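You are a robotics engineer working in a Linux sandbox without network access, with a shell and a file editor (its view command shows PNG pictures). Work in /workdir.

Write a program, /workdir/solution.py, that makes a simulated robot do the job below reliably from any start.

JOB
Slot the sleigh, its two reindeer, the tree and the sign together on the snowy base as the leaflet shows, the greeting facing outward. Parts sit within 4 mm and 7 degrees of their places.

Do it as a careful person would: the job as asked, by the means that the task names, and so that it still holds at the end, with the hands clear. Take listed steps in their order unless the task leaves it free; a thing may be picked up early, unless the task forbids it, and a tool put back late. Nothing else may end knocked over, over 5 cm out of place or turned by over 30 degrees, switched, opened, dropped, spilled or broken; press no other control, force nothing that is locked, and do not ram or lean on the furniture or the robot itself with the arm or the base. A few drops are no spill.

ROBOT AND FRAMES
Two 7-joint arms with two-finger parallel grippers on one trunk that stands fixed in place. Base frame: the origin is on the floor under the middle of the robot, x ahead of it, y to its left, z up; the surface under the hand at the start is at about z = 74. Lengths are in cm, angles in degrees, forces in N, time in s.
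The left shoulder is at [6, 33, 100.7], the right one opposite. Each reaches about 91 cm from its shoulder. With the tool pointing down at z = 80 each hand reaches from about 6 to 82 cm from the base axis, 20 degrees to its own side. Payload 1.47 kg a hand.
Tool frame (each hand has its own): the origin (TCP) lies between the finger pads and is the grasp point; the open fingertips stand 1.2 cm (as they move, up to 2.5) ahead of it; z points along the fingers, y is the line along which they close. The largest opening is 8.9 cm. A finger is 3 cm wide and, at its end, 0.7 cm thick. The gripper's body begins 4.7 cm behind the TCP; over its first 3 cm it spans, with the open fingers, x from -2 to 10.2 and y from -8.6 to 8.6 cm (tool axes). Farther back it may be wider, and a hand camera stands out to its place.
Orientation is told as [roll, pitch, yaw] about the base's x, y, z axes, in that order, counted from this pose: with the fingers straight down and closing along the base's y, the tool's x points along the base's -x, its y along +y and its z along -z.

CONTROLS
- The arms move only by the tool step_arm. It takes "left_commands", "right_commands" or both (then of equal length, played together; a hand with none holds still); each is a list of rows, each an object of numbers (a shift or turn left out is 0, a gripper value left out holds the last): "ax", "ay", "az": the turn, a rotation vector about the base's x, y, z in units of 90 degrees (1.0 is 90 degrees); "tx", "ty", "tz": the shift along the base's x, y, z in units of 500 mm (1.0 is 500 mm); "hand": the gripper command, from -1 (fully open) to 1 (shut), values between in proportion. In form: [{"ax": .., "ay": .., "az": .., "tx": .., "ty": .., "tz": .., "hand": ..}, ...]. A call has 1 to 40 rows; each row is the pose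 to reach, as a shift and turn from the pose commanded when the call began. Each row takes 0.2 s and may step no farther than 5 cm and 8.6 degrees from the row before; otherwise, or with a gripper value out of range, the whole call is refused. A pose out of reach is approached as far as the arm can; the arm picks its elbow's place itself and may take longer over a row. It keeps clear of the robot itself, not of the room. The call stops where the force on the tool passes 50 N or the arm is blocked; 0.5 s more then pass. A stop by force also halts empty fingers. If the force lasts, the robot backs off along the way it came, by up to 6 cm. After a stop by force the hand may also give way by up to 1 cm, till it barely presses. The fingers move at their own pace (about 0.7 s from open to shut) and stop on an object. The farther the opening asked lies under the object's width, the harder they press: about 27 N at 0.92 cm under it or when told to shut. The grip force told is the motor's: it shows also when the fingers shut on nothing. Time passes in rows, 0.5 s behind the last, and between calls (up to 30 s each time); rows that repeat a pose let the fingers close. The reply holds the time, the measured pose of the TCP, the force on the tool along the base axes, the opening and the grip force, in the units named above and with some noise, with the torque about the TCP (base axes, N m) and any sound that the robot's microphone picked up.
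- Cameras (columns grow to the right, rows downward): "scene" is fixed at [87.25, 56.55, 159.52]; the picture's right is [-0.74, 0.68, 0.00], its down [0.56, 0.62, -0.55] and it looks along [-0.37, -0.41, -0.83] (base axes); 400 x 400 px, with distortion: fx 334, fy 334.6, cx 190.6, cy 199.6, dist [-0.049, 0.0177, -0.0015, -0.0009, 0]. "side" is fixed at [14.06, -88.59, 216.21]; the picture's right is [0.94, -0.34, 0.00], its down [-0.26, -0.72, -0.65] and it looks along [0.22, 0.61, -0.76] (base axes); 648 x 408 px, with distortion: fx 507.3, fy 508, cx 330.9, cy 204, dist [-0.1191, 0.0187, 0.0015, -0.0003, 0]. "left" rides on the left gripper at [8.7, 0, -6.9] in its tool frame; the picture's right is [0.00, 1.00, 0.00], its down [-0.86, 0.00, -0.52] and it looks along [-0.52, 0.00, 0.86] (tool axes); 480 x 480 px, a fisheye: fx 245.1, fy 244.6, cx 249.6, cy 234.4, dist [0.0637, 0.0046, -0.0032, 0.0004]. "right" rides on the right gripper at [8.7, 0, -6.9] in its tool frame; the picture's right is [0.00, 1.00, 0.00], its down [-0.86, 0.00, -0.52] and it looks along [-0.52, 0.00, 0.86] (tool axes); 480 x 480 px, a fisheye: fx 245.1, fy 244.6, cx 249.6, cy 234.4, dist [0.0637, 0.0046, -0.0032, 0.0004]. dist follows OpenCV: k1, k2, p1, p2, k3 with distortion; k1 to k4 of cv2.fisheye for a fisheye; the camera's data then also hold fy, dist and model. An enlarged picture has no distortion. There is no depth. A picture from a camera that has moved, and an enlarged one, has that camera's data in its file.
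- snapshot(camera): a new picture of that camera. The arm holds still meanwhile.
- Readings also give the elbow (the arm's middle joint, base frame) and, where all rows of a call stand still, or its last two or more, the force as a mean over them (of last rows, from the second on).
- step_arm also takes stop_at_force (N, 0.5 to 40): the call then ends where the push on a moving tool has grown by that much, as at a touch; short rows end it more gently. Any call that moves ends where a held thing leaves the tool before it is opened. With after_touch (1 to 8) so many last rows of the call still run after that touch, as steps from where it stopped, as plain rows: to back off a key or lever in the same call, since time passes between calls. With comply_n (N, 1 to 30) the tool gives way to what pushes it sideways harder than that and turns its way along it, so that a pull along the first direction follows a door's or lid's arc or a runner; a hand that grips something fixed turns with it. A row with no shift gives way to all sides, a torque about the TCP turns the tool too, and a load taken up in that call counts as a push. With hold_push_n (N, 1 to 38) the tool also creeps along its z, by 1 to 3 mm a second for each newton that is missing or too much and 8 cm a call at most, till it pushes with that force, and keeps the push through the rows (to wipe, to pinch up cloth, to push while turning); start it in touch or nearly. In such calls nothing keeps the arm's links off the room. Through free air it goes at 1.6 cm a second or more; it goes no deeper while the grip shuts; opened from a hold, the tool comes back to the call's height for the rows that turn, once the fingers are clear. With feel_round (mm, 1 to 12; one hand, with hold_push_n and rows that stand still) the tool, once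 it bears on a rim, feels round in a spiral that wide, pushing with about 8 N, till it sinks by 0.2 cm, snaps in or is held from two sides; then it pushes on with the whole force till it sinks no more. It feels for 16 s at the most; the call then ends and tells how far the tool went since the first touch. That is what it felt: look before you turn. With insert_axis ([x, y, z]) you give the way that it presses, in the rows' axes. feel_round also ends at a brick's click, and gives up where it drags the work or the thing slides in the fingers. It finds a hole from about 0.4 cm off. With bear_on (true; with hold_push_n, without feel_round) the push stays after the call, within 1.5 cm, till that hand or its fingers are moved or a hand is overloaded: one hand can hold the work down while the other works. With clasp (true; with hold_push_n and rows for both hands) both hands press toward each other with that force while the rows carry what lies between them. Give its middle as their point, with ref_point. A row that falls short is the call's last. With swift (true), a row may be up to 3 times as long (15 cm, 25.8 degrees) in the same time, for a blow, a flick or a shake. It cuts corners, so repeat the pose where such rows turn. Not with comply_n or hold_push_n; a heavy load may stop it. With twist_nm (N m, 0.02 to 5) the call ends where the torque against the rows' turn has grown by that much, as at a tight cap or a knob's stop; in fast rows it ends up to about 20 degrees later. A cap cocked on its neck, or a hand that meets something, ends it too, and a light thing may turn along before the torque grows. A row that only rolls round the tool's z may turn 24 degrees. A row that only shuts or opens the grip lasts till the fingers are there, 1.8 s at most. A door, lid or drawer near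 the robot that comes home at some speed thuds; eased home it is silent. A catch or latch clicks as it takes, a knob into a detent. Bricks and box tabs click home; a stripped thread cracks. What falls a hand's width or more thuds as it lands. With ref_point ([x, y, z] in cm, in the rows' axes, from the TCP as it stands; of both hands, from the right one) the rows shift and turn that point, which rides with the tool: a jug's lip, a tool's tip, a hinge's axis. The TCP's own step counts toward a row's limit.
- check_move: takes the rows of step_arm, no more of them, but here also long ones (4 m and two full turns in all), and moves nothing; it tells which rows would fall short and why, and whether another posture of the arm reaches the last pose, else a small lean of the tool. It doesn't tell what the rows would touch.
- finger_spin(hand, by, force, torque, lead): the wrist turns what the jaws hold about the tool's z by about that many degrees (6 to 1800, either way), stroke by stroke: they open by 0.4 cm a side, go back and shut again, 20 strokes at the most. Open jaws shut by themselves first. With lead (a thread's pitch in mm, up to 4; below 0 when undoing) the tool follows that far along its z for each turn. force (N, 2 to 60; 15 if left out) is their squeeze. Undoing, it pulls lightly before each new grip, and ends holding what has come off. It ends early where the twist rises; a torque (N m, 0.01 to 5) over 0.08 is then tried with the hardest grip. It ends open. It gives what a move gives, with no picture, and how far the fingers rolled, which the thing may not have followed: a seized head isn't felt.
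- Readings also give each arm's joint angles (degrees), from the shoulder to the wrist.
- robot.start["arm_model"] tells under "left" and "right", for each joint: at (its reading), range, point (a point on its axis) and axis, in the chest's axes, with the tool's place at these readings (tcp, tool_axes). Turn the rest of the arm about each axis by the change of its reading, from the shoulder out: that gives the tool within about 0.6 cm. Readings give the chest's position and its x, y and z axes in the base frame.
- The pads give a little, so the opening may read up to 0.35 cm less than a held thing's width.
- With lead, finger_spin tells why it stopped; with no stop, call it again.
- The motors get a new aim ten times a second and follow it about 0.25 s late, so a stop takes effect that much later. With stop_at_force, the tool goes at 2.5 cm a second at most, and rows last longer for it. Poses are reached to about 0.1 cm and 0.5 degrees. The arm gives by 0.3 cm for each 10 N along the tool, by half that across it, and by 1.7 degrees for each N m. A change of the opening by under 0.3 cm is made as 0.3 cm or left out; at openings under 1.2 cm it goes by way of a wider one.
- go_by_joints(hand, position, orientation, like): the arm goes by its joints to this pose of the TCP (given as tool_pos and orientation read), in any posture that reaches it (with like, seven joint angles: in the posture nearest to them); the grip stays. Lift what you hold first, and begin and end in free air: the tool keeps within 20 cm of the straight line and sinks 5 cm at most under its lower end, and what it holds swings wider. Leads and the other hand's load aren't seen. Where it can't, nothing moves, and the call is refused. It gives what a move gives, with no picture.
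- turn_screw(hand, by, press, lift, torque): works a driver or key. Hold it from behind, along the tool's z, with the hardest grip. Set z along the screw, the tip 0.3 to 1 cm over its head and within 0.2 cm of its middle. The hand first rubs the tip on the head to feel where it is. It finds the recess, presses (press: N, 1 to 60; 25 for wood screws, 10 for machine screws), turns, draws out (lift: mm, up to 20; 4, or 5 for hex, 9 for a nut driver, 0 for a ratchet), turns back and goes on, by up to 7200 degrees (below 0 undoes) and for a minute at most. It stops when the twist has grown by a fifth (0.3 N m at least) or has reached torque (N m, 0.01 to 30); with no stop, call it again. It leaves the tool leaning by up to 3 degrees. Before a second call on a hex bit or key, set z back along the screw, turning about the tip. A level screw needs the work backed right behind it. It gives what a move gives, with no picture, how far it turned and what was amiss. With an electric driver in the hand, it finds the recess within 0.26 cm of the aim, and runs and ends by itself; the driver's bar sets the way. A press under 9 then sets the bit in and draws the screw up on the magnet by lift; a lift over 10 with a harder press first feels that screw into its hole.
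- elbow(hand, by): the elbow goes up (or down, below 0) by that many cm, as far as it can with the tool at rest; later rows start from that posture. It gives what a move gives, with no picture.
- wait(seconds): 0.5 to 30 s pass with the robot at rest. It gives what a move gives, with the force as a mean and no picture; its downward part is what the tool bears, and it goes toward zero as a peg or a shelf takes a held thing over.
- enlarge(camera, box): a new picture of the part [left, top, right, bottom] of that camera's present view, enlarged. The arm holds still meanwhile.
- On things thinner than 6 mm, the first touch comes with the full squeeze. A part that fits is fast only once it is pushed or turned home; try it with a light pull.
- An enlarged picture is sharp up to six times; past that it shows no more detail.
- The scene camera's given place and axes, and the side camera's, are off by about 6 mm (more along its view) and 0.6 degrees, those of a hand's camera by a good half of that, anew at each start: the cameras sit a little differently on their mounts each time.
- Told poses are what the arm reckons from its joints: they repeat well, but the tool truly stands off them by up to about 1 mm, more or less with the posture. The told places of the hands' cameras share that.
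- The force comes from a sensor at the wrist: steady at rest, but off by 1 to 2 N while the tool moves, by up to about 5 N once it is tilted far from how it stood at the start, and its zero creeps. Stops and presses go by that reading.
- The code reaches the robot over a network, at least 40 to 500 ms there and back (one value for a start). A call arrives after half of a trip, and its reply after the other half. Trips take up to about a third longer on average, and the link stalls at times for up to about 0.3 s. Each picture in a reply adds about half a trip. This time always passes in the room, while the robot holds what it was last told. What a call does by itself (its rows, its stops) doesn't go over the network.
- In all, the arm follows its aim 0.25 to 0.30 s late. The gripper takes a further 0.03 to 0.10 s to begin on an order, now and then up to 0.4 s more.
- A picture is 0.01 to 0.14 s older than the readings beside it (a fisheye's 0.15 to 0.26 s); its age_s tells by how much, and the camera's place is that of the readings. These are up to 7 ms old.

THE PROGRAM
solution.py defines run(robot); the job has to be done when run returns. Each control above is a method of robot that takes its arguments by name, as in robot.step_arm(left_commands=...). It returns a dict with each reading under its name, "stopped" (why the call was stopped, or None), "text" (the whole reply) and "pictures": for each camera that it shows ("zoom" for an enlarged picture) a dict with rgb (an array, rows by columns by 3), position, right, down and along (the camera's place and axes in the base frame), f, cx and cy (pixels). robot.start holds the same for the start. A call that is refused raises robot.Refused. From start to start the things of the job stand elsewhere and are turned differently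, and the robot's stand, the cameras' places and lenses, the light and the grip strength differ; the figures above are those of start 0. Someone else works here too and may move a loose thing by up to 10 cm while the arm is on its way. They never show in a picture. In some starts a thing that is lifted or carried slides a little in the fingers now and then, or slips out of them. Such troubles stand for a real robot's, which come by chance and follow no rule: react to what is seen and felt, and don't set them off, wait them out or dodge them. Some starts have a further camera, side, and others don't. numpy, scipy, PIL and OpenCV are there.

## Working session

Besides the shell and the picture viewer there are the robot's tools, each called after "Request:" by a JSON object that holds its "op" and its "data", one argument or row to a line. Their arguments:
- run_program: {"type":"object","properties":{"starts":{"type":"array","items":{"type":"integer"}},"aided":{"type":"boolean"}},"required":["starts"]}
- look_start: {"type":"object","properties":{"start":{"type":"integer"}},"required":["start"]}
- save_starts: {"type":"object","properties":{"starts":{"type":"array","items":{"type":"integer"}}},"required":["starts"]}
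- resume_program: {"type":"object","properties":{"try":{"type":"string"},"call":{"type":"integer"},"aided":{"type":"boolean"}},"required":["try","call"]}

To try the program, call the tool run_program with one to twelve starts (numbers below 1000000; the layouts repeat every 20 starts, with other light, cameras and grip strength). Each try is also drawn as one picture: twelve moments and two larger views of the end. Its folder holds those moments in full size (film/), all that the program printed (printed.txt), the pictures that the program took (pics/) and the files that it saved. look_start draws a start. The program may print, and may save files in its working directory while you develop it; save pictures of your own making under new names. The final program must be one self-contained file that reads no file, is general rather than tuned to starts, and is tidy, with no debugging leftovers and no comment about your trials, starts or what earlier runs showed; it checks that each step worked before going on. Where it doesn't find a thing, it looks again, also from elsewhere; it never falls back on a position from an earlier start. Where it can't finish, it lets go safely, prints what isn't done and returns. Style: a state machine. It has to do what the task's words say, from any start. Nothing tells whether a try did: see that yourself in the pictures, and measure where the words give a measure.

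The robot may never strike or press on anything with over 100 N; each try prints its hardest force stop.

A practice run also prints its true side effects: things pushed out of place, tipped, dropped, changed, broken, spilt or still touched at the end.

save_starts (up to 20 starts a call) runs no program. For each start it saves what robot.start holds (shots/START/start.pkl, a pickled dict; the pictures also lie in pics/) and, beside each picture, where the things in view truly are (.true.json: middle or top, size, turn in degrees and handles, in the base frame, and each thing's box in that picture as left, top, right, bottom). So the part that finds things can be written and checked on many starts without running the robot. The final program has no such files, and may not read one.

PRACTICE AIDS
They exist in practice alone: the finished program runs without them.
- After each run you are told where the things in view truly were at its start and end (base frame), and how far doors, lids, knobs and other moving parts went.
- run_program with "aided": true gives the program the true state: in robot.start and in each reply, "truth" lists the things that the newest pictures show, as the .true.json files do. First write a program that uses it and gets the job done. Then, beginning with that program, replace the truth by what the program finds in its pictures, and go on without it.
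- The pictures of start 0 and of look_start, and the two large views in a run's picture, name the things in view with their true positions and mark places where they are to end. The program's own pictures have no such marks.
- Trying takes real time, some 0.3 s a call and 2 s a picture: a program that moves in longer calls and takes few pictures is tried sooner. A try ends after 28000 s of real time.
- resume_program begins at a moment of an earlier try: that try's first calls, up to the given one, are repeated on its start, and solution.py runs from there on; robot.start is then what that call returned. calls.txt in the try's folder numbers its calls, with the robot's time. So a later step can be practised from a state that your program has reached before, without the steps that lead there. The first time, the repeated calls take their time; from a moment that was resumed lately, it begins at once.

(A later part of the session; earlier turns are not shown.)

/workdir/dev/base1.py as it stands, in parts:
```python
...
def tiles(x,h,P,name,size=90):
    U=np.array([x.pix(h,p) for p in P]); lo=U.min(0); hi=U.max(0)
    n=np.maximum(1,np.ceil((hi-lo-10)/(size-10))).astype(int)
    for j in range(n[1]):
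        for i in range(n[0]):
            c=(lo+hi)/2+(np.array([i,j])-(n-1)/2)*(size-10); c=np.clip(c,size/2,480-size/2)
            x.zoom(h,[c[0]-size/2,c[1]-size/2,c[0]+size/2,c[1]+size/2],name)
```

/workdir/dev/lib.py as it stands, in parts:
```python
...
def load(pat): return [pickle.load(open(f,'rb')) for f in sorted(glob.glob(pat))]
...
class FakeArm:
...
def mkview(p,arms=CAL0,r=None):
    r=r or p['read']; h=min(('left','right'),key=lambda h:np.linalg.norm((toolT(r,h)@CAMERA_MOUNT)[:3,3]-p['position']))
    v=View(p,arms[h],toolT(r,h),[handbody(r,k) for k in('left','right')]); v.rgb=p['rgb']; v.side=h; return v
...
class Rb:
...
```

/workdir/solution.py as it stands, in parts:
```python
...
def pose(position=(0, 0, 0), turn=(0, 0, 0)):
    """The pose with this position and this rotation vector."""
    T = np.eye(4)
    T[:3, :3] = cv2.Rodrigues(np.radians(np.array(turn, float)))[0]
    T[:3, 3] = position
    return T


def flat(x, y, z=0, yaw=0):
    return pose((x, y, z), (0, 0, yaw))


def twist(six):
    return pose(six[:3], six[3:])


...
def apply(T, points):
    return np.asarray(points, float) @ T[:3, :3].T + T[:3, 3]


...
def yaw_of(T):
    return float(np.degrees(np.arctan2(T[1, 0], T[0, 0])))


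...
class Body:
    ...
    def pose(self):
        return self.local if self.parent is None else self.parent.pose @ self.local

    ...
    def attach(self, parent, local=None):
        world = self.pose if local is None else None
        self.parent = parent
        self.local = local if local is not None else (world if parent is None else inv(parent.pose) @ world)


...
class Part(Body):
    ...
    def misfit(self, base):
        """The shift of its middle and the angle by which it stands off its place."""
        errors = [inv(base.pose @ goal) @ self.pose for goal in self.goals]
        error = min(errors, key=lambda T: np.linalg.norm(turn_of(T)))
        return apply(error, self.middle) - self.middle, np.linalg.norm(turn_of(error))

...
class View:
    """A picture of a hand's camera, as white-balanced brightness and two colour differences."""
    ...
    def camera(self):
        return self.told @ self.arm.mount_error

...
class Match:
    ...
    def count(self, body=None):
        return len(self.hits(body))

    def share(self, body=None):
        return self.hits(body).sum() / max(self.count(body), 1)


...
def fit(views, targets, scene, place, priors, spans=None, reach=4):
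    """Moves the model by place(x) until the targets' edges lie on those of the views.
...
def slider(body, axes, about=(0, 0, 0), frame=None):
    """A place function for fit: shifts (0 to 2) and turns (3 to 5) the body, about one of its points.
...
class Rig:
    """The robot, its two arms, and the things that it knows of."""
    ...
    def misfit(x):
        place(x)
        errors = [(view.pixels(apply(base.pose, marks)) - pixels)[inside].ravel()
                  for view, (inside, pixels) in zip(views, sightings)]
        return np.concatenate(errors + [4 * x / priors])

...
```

View /workdir/tmp/ends.png

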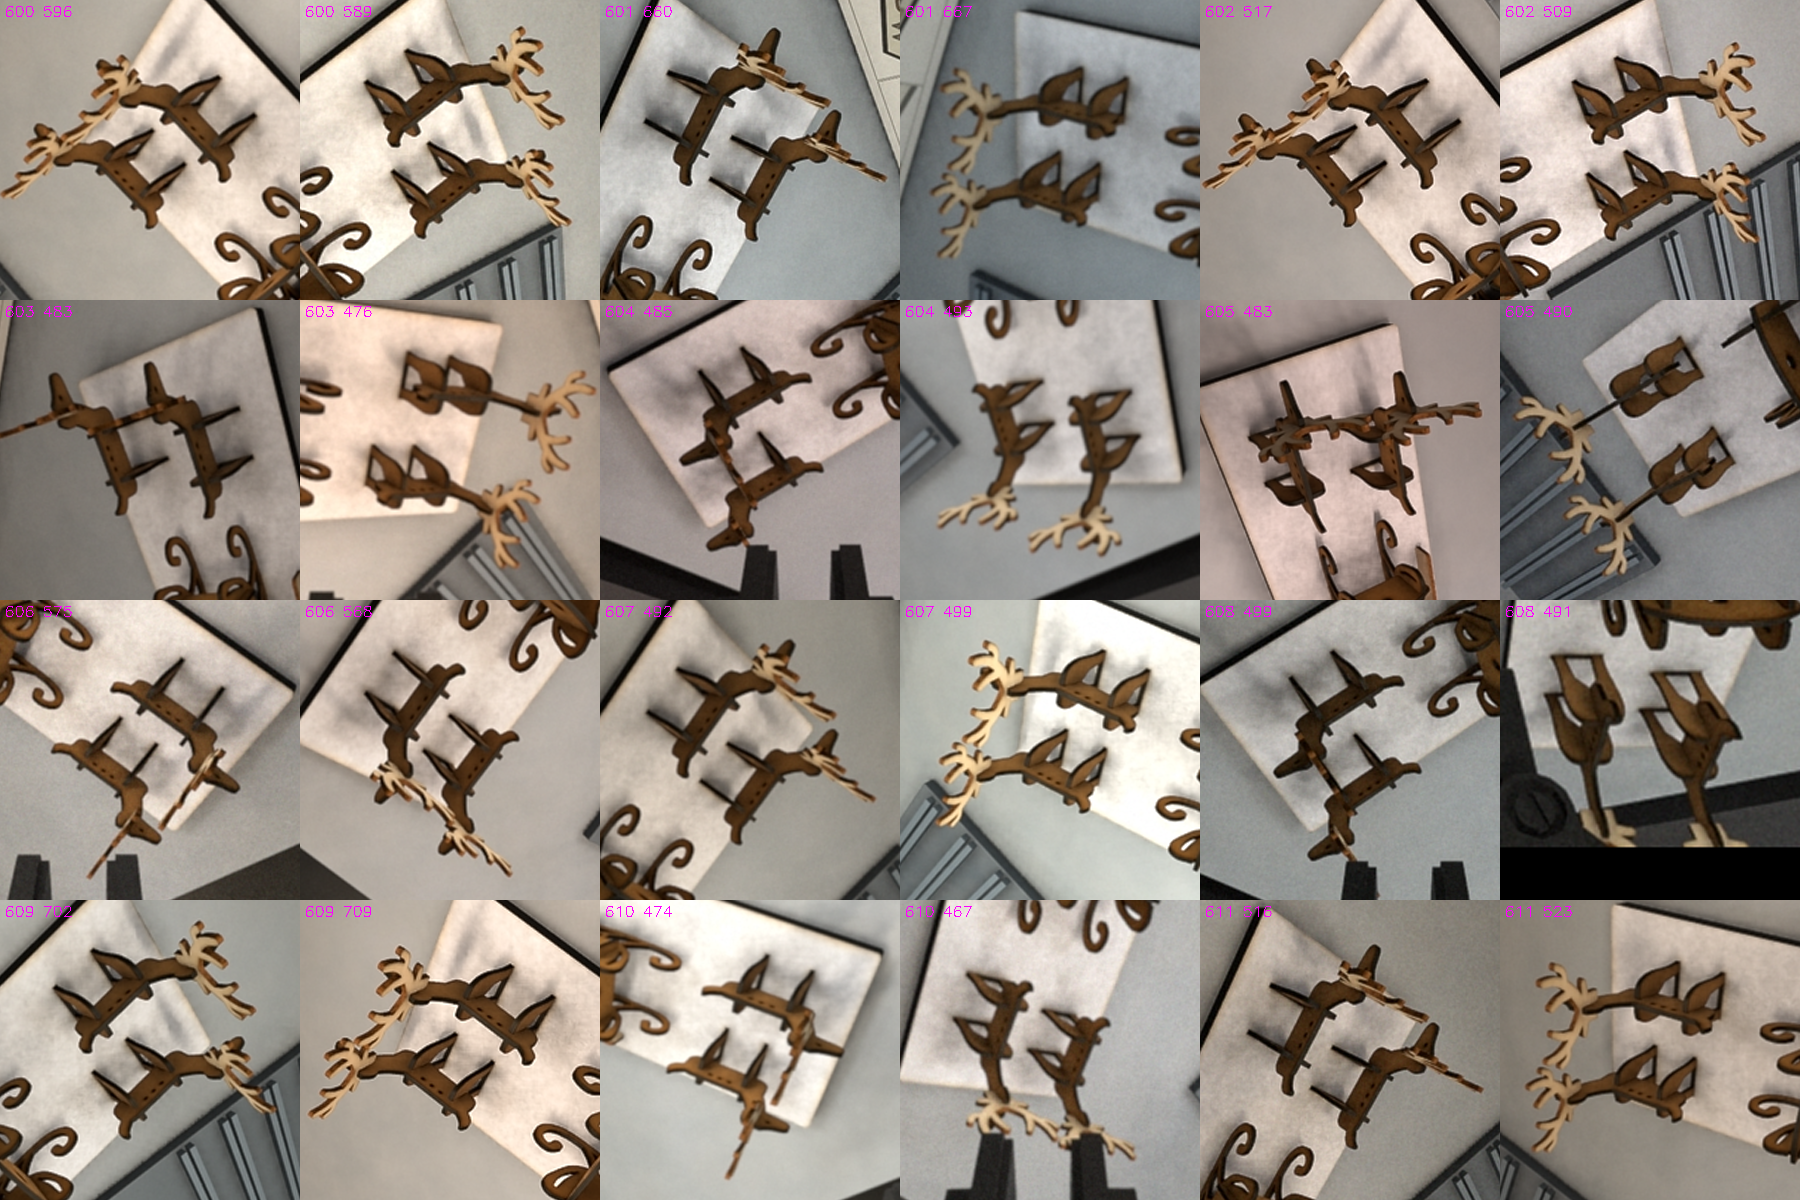

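```bash
cd /workdir/dev; export PYTHONDONTWRITEBYTECODE=1 OMP_NUM_THREADS=1; cat > meas.py <<'E'
from lib import *
import cv2
# order as reported: base wall bearer wall bearer backrest dashboard seat short tall star sign body leg leg antlers
IX=[0,2,1,3,5,6,4,15,16,17,18,11,7,8,13]
def measure(run,s,row):
    t=np.array(row.replace(';',' ').split(),float).reshape(16,4); g=Rig(Rb()); P=[g.parts[i] for i in IX]
    m=np.array([apply(p.goal,p.middle) for p in P])
    f=lambda a:(apply(flat(*t[0,:2],75.6,a[0]),m)-t[1:,:3])
    a=least_squares(lambda a:f(a).ravel(),[t[0,3]],bounds=(t[0,3]-.5,t[0,3]+.5)).x; d=np.linalg.norm(f(a),axis=1)*10
    turn=[(y-a[0]-yaw_of(p.goal)) for y,p in zip(t[1:,3],P)]
    turn=[abs((x+180)%360-180) if p.name in('sign','wall','body') else abs((x+90)%180-90) for x,p in zip(turn,P)]
    for k,r in enumerate(g.racks.values()): r.local=flat(300,100*k,75.3)
    g.base.local=flat(*t[0,:2],75.6,a[0])
    for p in g.parts: p.attach(g.base,p.goal)
    views=[]
    for fn in sorted(glob.glob(f'/workdir/runs/{run}_start{s}/pics/*_zoom.json'))[-9:]:
        c=json.load(open(fn)); c['rgb']=cv2.imread(fn[:-4]+'png')[...,::-1].copy(); v=View(c,FakeArm(),np.eye(4),[]); v.told[:3,3]=c['position']; told=v.told.copy()
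        def place(x): v.told=told@twist(x)
        ref=[g.base]+P
        fit([v],ref,g.scene,place,(.5,.5,.5,.8,.8,.8),(0,0,0,2,2,1.5)); told=v.told.copy(); mt=fit([v],ref,g.scene,place,(.3,.3,.3,.5,.5,.5))
        if mt.count()>500 and mt.share()>.7 and np.linalg.norm(v.camera[:3,3]-g.base.pose[:3,3])>22: views.append(v)
    views=views[-4:]; out=[]
    for i in (9,10,12,14):
        p=g.parts[i]; mt=fit(views,[p],g.scene,slider(p,range(6),p.middle),(.3,.3,.3,4,4,4)); sh,an=p.misfit(g.base); p.local=p.goal
        out.append('%s %.1fmm %.1fdeg (%.2f)'%(p.name,10*np.linalg.norm(sh),an,mt.share()))
    print(s,'listed: worst %.1f mm (%s), %.1f deg |'%(d.max(),P[d.argmax()].name,max(turn)),len(views),'views:',', '.join(out))
for line in open(sys.argv[2]):
    s,row=line.split(':'); measure(sys.argv[1],s,row)
E
cat > ends039.txt <<'E'
600:43.4 6.5 74.8 1;41.3 8.9 79.9 1;39.0 6.4 78.9 -89;41.4 3.9 79.9 1;43.0 6.5 78.9 -89;36.0 6.4 82.1 91;45.8 6.5 80.6 -89;41.0 6.5 79.8 1;28.1 7.7 79.0 1;28.1 7.7 80.6 -89;28.2 7.7 85.3 -179;41.2 0.7 76.2 1;56.7 3.6 81.1 1;54.1 3.6 77.6 -89;57.3 3.6 77.6 -89;59.1 3.6 84.3 -89
601:49.1 -9.0 74.8 22;46.3 -7.4 79.9 22;45.0 -10.7 78.9 -68;48.1 -12.1 79.9 22;48.7 -9.2 78.9 -68;42.2 -11.8 82.1 -68;51.3 -8.1 80.6 -68;46.8 -9.9 79.8 22;34.5 -13.4 79.0 -158;34.5 -13.4 80.6 -68;34.5 -13.4 85.3 -158;49.2 -15.1 76.2 22;62.5 -6.9 81.1 22;60.2 -7.8 77.6 -68;63.1 -6.6 77.6 -68;64.7 -6.0 84.3 -68
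602:46.9 5.1 74.8 -8;45.3 7.9 79.9 -8;42.6 5.8 78.9 -98;44.6 2.9 79.9 -8;46.6 5.2 78.9 -98;39.6 6.2 82.1 -98;49.3 4.7 80.6 -98;44.6 5.5 79.8 -8;32.1 8.7 79.0 172;32.1 8.7 80.6 -98;32.1 8.7 85.3 172;43.9 -0.2 76.2 -8;59.6 0.2 81.1 -8;57.1 0.6 77.6 -98;60.3 0.2 77.6 -98;62.0 -0.1 84.3 -98
603:56.2 -0.2 74.8 -45;56.5 3.0 79.9 -45;53.1 2.9 78.9 -135;53.0 -0.5 79.9 -45;55.9 0.1 78.9 -135;51.0 5.0 82.1 -135;57.9 -1.9 80.6 -135;54.5 1.5 79.8 -45;46.5 11.5 79.0 -45;46.5 11.5 80.6 -135;46.5 11.5 85.3 -45;50.6 -2.7 76.2 -45;63.5 -11.7 81.1 -45;61.7 -9.9 77.6 -135;64.0 -12.1 77.6 -135;65.2 -13.4 84.3 -135
604:44.4 -4.0 74.8 154;45.1 -7.2 79.9 154;48.4 -6.0 78.9 -116;47.4 -2.7 79.9 154;44.8 -4.2 78.9 -116;51.1 -7.3 82.1 -116;42.3 -3.0 80.6 -116;46.6 -5.1 79.8 -27;57.4 -12.1 79.0 154;57.4 -12.1 80.6 -116;57.4 -12.1 85.3 -26;48.9 0.1 76.2 154;33.9 4.6 81.1 154;36.2 3.4 77.6 -116;33.3 4.8 77.6 -116;31.7 5.6 84.3 -116
605:51.2 -3.9 74.8 73;48.3 -5.1 79.9 73;50.0 -8.1 78.9 163;53.0 -6.5 79.9 73;51.1 -4.3 78.9 163;49.1 -10.9 82.1 163;51.9 -1.6 80.6 163;50.6 -6.2 79.8 -107;45.5 -18.1 79.0 -107;45.5 -18.1 80.6 163;45.5 -18.1 85.3 -107;56.1 -7.6 76.2 73;58.0 7.9 81.1 73;57.2 5.5 77.6 -17;58.1 8.5 77.6 -17;58.7 10.2 84.3 -17
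606:55.6 9.5 74.8 -163;58.3 7.7 79.9 -164;59.9 10.7 78.9 -74;56.9 12.5 79.9 -164;56.1 9.6 78.9 -74;62.8 11.6 82.1 -74;53.4 8.8 80.6 -74;58.0 10.2 79.8 17;70.6 12.5 79.0 -164;70.6 12.5 80.6 -74;70.6 12.5 85.3 -164;56.1 15.6 76.2 -164;42.1 8.6 81.1 -164;44.5 9.4 77.6 -74;41.5 8.4 77.6 -74;39.8 7.9 84.3 -74
607:47.6 -1.3 74.8 17;44.9 0.4 79.9 17;43.4 -2.7 78.9 -73;46.4 -4.3 79.9 17;47.2 -1.5 78.9 -73;40.5 -3.6 82.1 -73;49.9 -0.6 80.6 -73;45.3 -2.1 79.8 18;32.7 -4.5 79.0 -163;32.7 -4.5 80.7 -73;32.7 -4.6 85.3 -163;47.2 -7.4 76.2 17;61.2 -0.2 81.1 17;58.7 -1.0 77.6 -73;61.8 0.0 77.6 -73;63.5 0.5 84.3 -72
608:47.4 -0.5 74.8 162;48.5 -3.5 79.9 162;51.6 -1.8 78.9 -108;50.1 1.3 79.9 162;47.8 -0.6 78.9 -109;54.4 -2.8 82.1 -108;45.2 0.3 80.6 -109;49.7 -1.2 79.8 -18;61.4 -6.6 79.0 162;61.4 -6.6 80.6 -108;61.4 -6.5 85.3 161;51.3 4.3 76.2 162;35.7 6.6 81.0 162;38.2 5.8 77.6 -109;35.1 6.7 77.6 -108;33.5 7.3 84.3 -108
609:46.7 1.3 74.8 6;44.5 3.6 79.9 6;42.4 0.9 78.9 -84;45.0 -1.4 79.9 6;46.3 1.3 78.9 -84;39.4 0.6 82.1 -84;49.1 1.6 80.6 -84;44.3 1.1 79.8 6;31.5 1.2 79.0 -174;31.5 1.2 80.6 -84;31.5 1.2 85.3 -174;45.1 -4.5 76.2 6;60.2 -0.3 81.1 6;57.7 -0.6 77.6 -84;60.9 -0.3 77.6 -84;62.6 -0.1 84.3 -84
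610:52.0 11.0 74.8 -147;55.1 10.0 79.9 -147;55.7 13.4 78.9 123;52.3 14.2 79.9 -147;52.4 11.2 78.9 123;58.2 15.0 82.1 123;50.0 9.7 80.6 -57;54.1 12.3 79.8 32;65.5 18.1 79.0 -147;65.5 18.1 80.6 -57;65.5 18.1 85.3 -147;50.8 17.0 76.2 -147;39.1 6.2 81.1 -147;41.3 7.7 77.6 -57;38.6 5.9 77.6 -57;37.0 4.8 84.2 -57
611:48.5 -2.2 74.8 27;45.6 -0.9 79.9 27;44.6 -4.2 78.9 -63;47.9 -5.3 79.9 27;48.2 -2.3 78.9 -63;42.0 -5.5 82.1 -63;50.7 -1.1 80.6 -63;46.5 -3.3 79.8 27;34.3 -7.9 79.0 -153;34.3 -7.9 80.6 -63;34.3 -7.9 85.3 -153;49.2 -8.2 76.2 27;61.7 1.2 81.1 27;59.4 0.0 77.6 -63;62.3 1.5 77.6 -63;63.8 2.3 84.3 -63
E
python meas.py 039 ends039.txt; cd ..; for s in 601 609; do echo $s; awk '{print $4}' runs/039_start$s/calls.txt | sort | uniq -c | tr '\n' ' '; echo; done; cmp solution.py runs/039_start611/solution.py && echo same-file
```

```text
600 listed: worst 1.1 mm (sign), 0.4 deg | 4 views: leg 0.0mm 0.8deg (0.99), leg 0.5mm 0.6deg (0.99), body 0.5mm 0.4deg (0.96), antlers 0.3mm 0.1deg (0.76)
601 listed: worst 1.2 mm (body), 0.1 deg | 4 views: leg 0.2mm 0.6deg (0.87), leg 0.3mm 1.3deg (0.87), body 0.3mm 0.7deg (0.76), antlers 0.2mm 0.1deg (0.81)
602 listed: worst 1.3 mm (bearer), 0.3 deg | 4 views: leg 0.1mm 1.3deg (0.99), leg 0.3mm 0.8deg (0.98), body 0.5mm 0.4deg (0.97), antlers 0.2mm 0.4deg (0.83)
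603 listed: worst 1.1 mm (body), 0.1 deg | 4 views: leg 0.4mm 0.6deg (0.97), leg 0.5mm 0.5deg (0.97), body 0.5mm 0.4deg (0.93), antlers 0.5mm 0.6deg (0.96)
604 listed: worst 1.0 mm (body), 0.5 deg | 4 views: leg 0.4mm 1.7deg (0.97), leg 0.5mm 1.9deg (0.98), body 0.5mm 0.6deg (0.97), antlers 0.6mm 0.7deg (0.70)
605 listed: worst 1.4 mm (body), 0.2 deg | 4 views: leg 0.3mm 0.8deg (0.98), leg 0.3mm 1.2deg (0.97), body 0.6mm 0.4deg (0.95), antlers 0.9mm 0.5deg (0.71)
606 listed: worst 1.2 mm (body), 0.5 deg | 4 views: leg 0.8mm 1.0deg (0.95), leg 1.0mm 0.6deg (0.97), body 0.4mm 0.9deg (0.98), antlers 0.6mm 0.2deg (0.93)
607 listed: worst 1.2 mm (body), 0.5 deg | 4 views: leg 0.1mm 0.7deg (0.75), leg 0.1mm 1.0deg (0.77), body 0.3mm 1.0deg (0.76), antlers 0.4mm 0.5deg (0.75)
608 listed: worst 1.1 mm (body), 0.7 deg | 4 views: leg 0.9mm 0.8deg (0.97), leg 1.0mm 0.7deg (0.98), body 0.3mm 0.8deg (0.98), antlers 0.5mm 0.4deg (0.74)
609 listed: worst 1.2 mm (body), 0.3 deg | 4 views: leg 0.5mm 0.1deg (0.99), leg 0.1mm 0.5deg (0.99), body 0.4mm 0.7deg (0.93), antlers 0.5mm 0.2deg (0.94)
610 listed: worst 3.0 mm (antlers), 1.0 deg | 4 views: leg 0.4mm 0.4deg (0.94), leg 0.7mm 0.6deg (0.96), body 1.1mm 1.0deg (0.93), antlers 1.5mm 0.6deg (0.78)
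611 listed: worst 1.6 mm (seat), 0.2 deg | 4 views: leg 0.2mm 0.7deg (0.87), leg 0.4mm 1.0deg (0.85), body 0.1mm 0.7deg (0.80), antlers 0.3mm 0.4deg (0.74)
601
    233 enlarge       5 go_by_joints       2 snapshot     370 step_arm 
609
    236 enlarge       4 go_by_joints       2 snapshot     420 step_arm 
same-file
```

View /workdir/runs/039_start601/film.png

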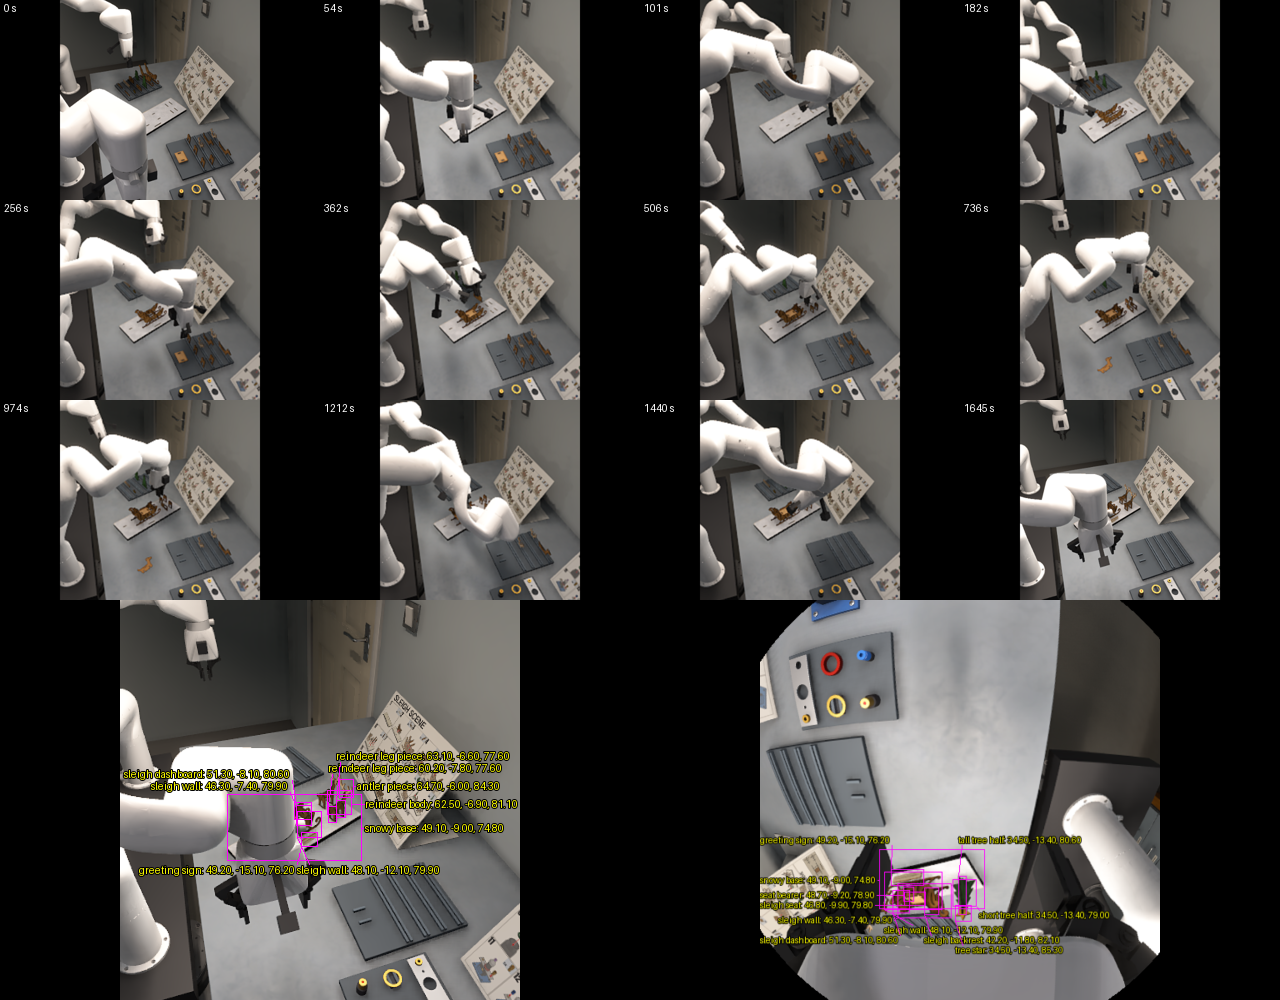

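```bash
cd /workdir; export PYTHONDONTWRITEBYTECODE=1; awk '$2>500 && $2<1230 {printf "%s:%d%s ", $1,$2,substr($4,1,1)}' runs/039_start601/calls.txt | fold -w 220; echo; cat > dev/strip.py <<'E'
import sys,glob,cv2,numpy as np
run,a,b,step=sys.argv[1],*map(int,sys.argv[2:5])
calls=[l.split() for l in open(f'runs/{run}/calls.txt')]; en=[c for c in calls if c[3]=='enlarge']
pics=sorted(glob.glob(f'runs/{run}/pics/*_zoom.png'))
print(len(en),len(pics)); pairs=list(zip(en[::-1],pics[::-1]))[::-1]
sel=[(c,p) for c,p in pairs if a<=float(c[1])<=b][::step][:48]; tiles=[]
for c,p in sel:
    t=cv2.resize(cv2.imread(p),(220,220),interpolation=cv2.INTER_AREA); cv2.putText(t,c[1]+'s',(4,16),0,.55,(255,0,255),2); tiles.append(t)
while len(tiles)%8: tiles.append(tiles[0]*0)
cv2.imwrite('tmp/strip.png',np.vstack([np.hstack(tiles[i:i+8]) for i in range(0,len(tiles),8)]))
E
python dev/strip.py 039_start601 540 800 1
```

```text
221:500s 222:500e 223:501e 224:505s 225:506e 226:507s 227:511s 228:511e 229:512e 230:516s 231:518s 232:518e 233:521s 234:525s 235:526s 236:528s 237:533s 238:534e 239:535e 240:538s 241:538e 242:539e 243:543s 244:544e 245:
545s 246:548s 247:549e 248:550e 249:555s 250:561s 251:567s 252:567e 253:570s 254:573s 255:575s 256:577s 257:583s 258:583e 259:584e 260:587s 261:587e 262:588e 263:593s 264:593e 265:611s 266:613s 267:613e 268:631s 269:633s
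 270:633e 271:646s 272:648s 273:649e 274:651s 275:652e 276:655s 277:657s 278:657e 279:658e 280:660s 281:661e 282:662e 283:666s 284:672s 285:675s 286:677s 287:680s 288:685s 289:686e 290:690s 291:690e 292:694s 293:694e 294
:698s 295:699e 296:735s 297:739s 298:739e 299:743s 300:743e 301:747s 302:748e 303:752s 304:752e 305:789s 306:791s 307:792e 308:794s 309:798s 310:799s 311:803s 312:807s 313:807e 314:808e 315:810s 316:813s 317:813e 318:814
e 319:819s 320:821s 321:822e 322:826s 323:826e 324:830s 325:830e 326:835s 327:835e 328:871s 329:875s 330:882s 331:884s 332:889s 333:890s 334:892s 335:896g 336:899s 337:900e 338:907s 339:911s 340:911e 341:912e 342:915s 34
3:916e 344:920s 345:922s 346:923s 347:926s 348:930s 349:936s 350:939s 351:946s 352:950s 353:951e 354:951e 355:955s 356:955e 357:956e 358:960s 359:960e 360:962s 361:965s 362:965e 363:966e 364:973s 365:978s 366:984s 367:98
7s 368:987e 369:991s 370:992e 371:996s 372:996e 373:1000s 374:1000e 375:1037s 376:1040s 377:1047s 378:1049s 379:1054s 380:1056s 381:1058s 382:1060s 383:1060e 384:1068s 385:1074s 386:1076s 387:1077e 388:1077e 389:1081s 39
0:1081e 391:1086s 392:1087s 393:1089s 394:1092s 395:1095s 396:1102s 397:1103s 398:1109s 399:1115s 400:1116e 401:1116e 402:1119s 403:1120e 404:1120e 405:1124s 406:1125e 407:1127s 408:1130s 409:1130e 410:1131e 411:1138s 41
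2:1143s 413:1147s 414:1147e 415:1151s 416:1152e 417:1155s 418:1156e 419:1160s 420:1160e 421:1170s 422:1173s 423:1175s 424:1177s 425:1179s 426:1181s 427:1184s 428:1184e 429:1188s 430:1190s 431:1196s 432:1200s 433:1200e 43
4:1201e 435:1204s 436:1204e 437:1209s 438:1210s 439:1212s 440:1215s 441:1222s 442:1225s 443:1229s 444:1229e 
233 233
```

View /workdir/tmp/strip.png

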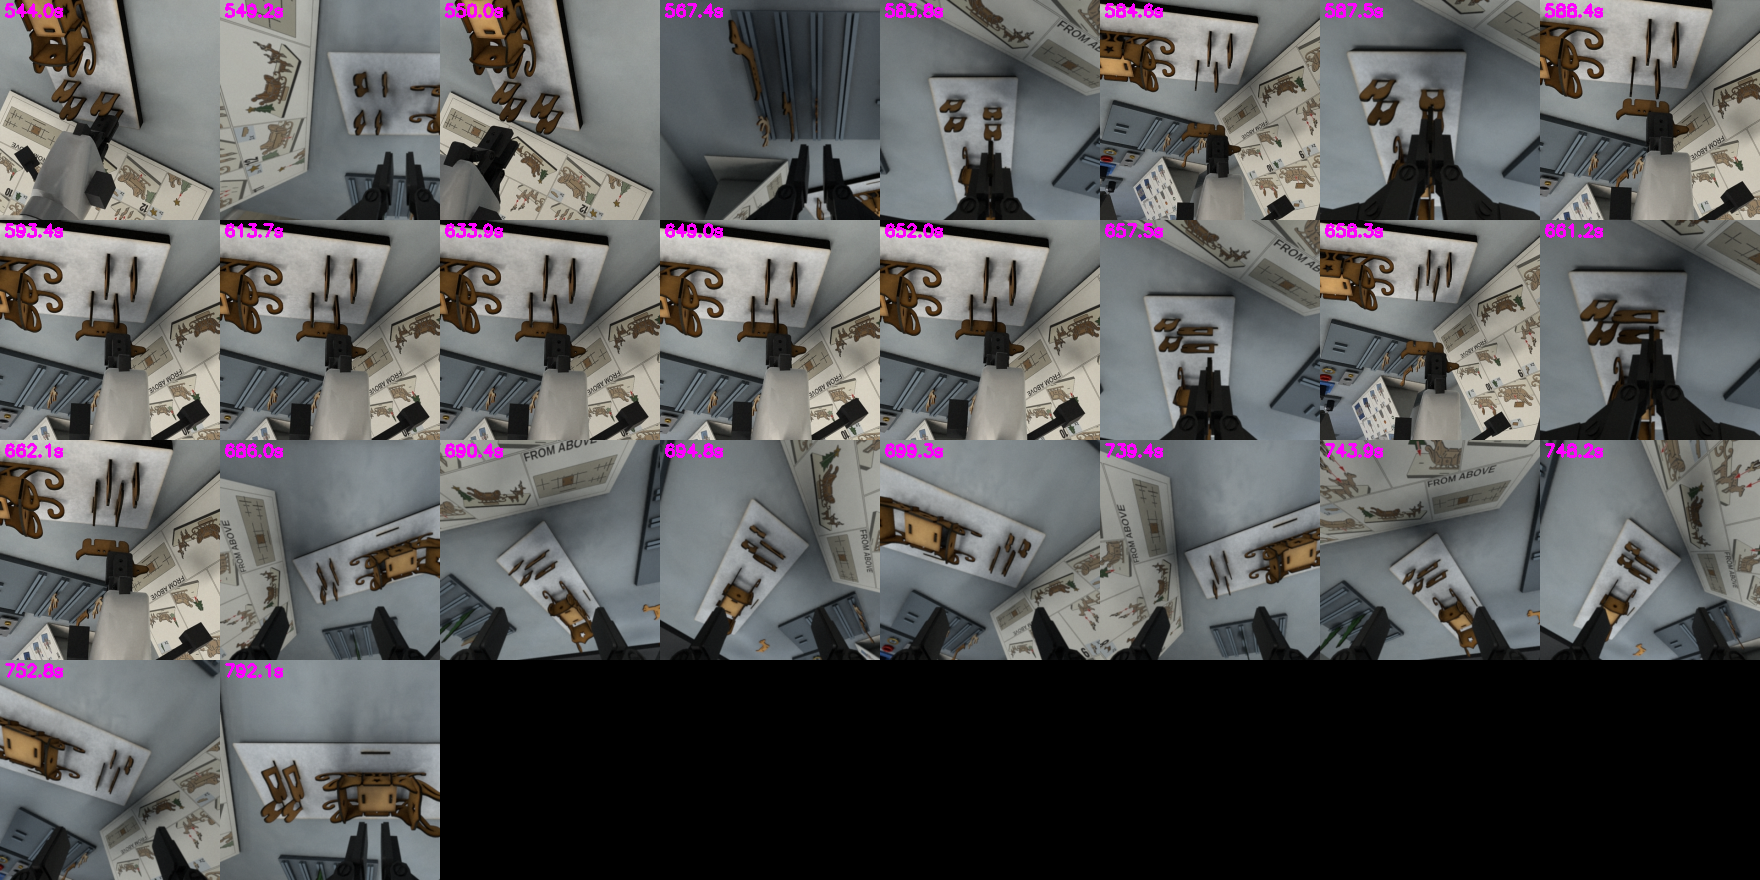

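```bash
cd /workdir; export PYTHONDONTWRITEBYTECODE=1; python dev/strip.py 039_start609 70 1700 5
```

```text
236 236
```

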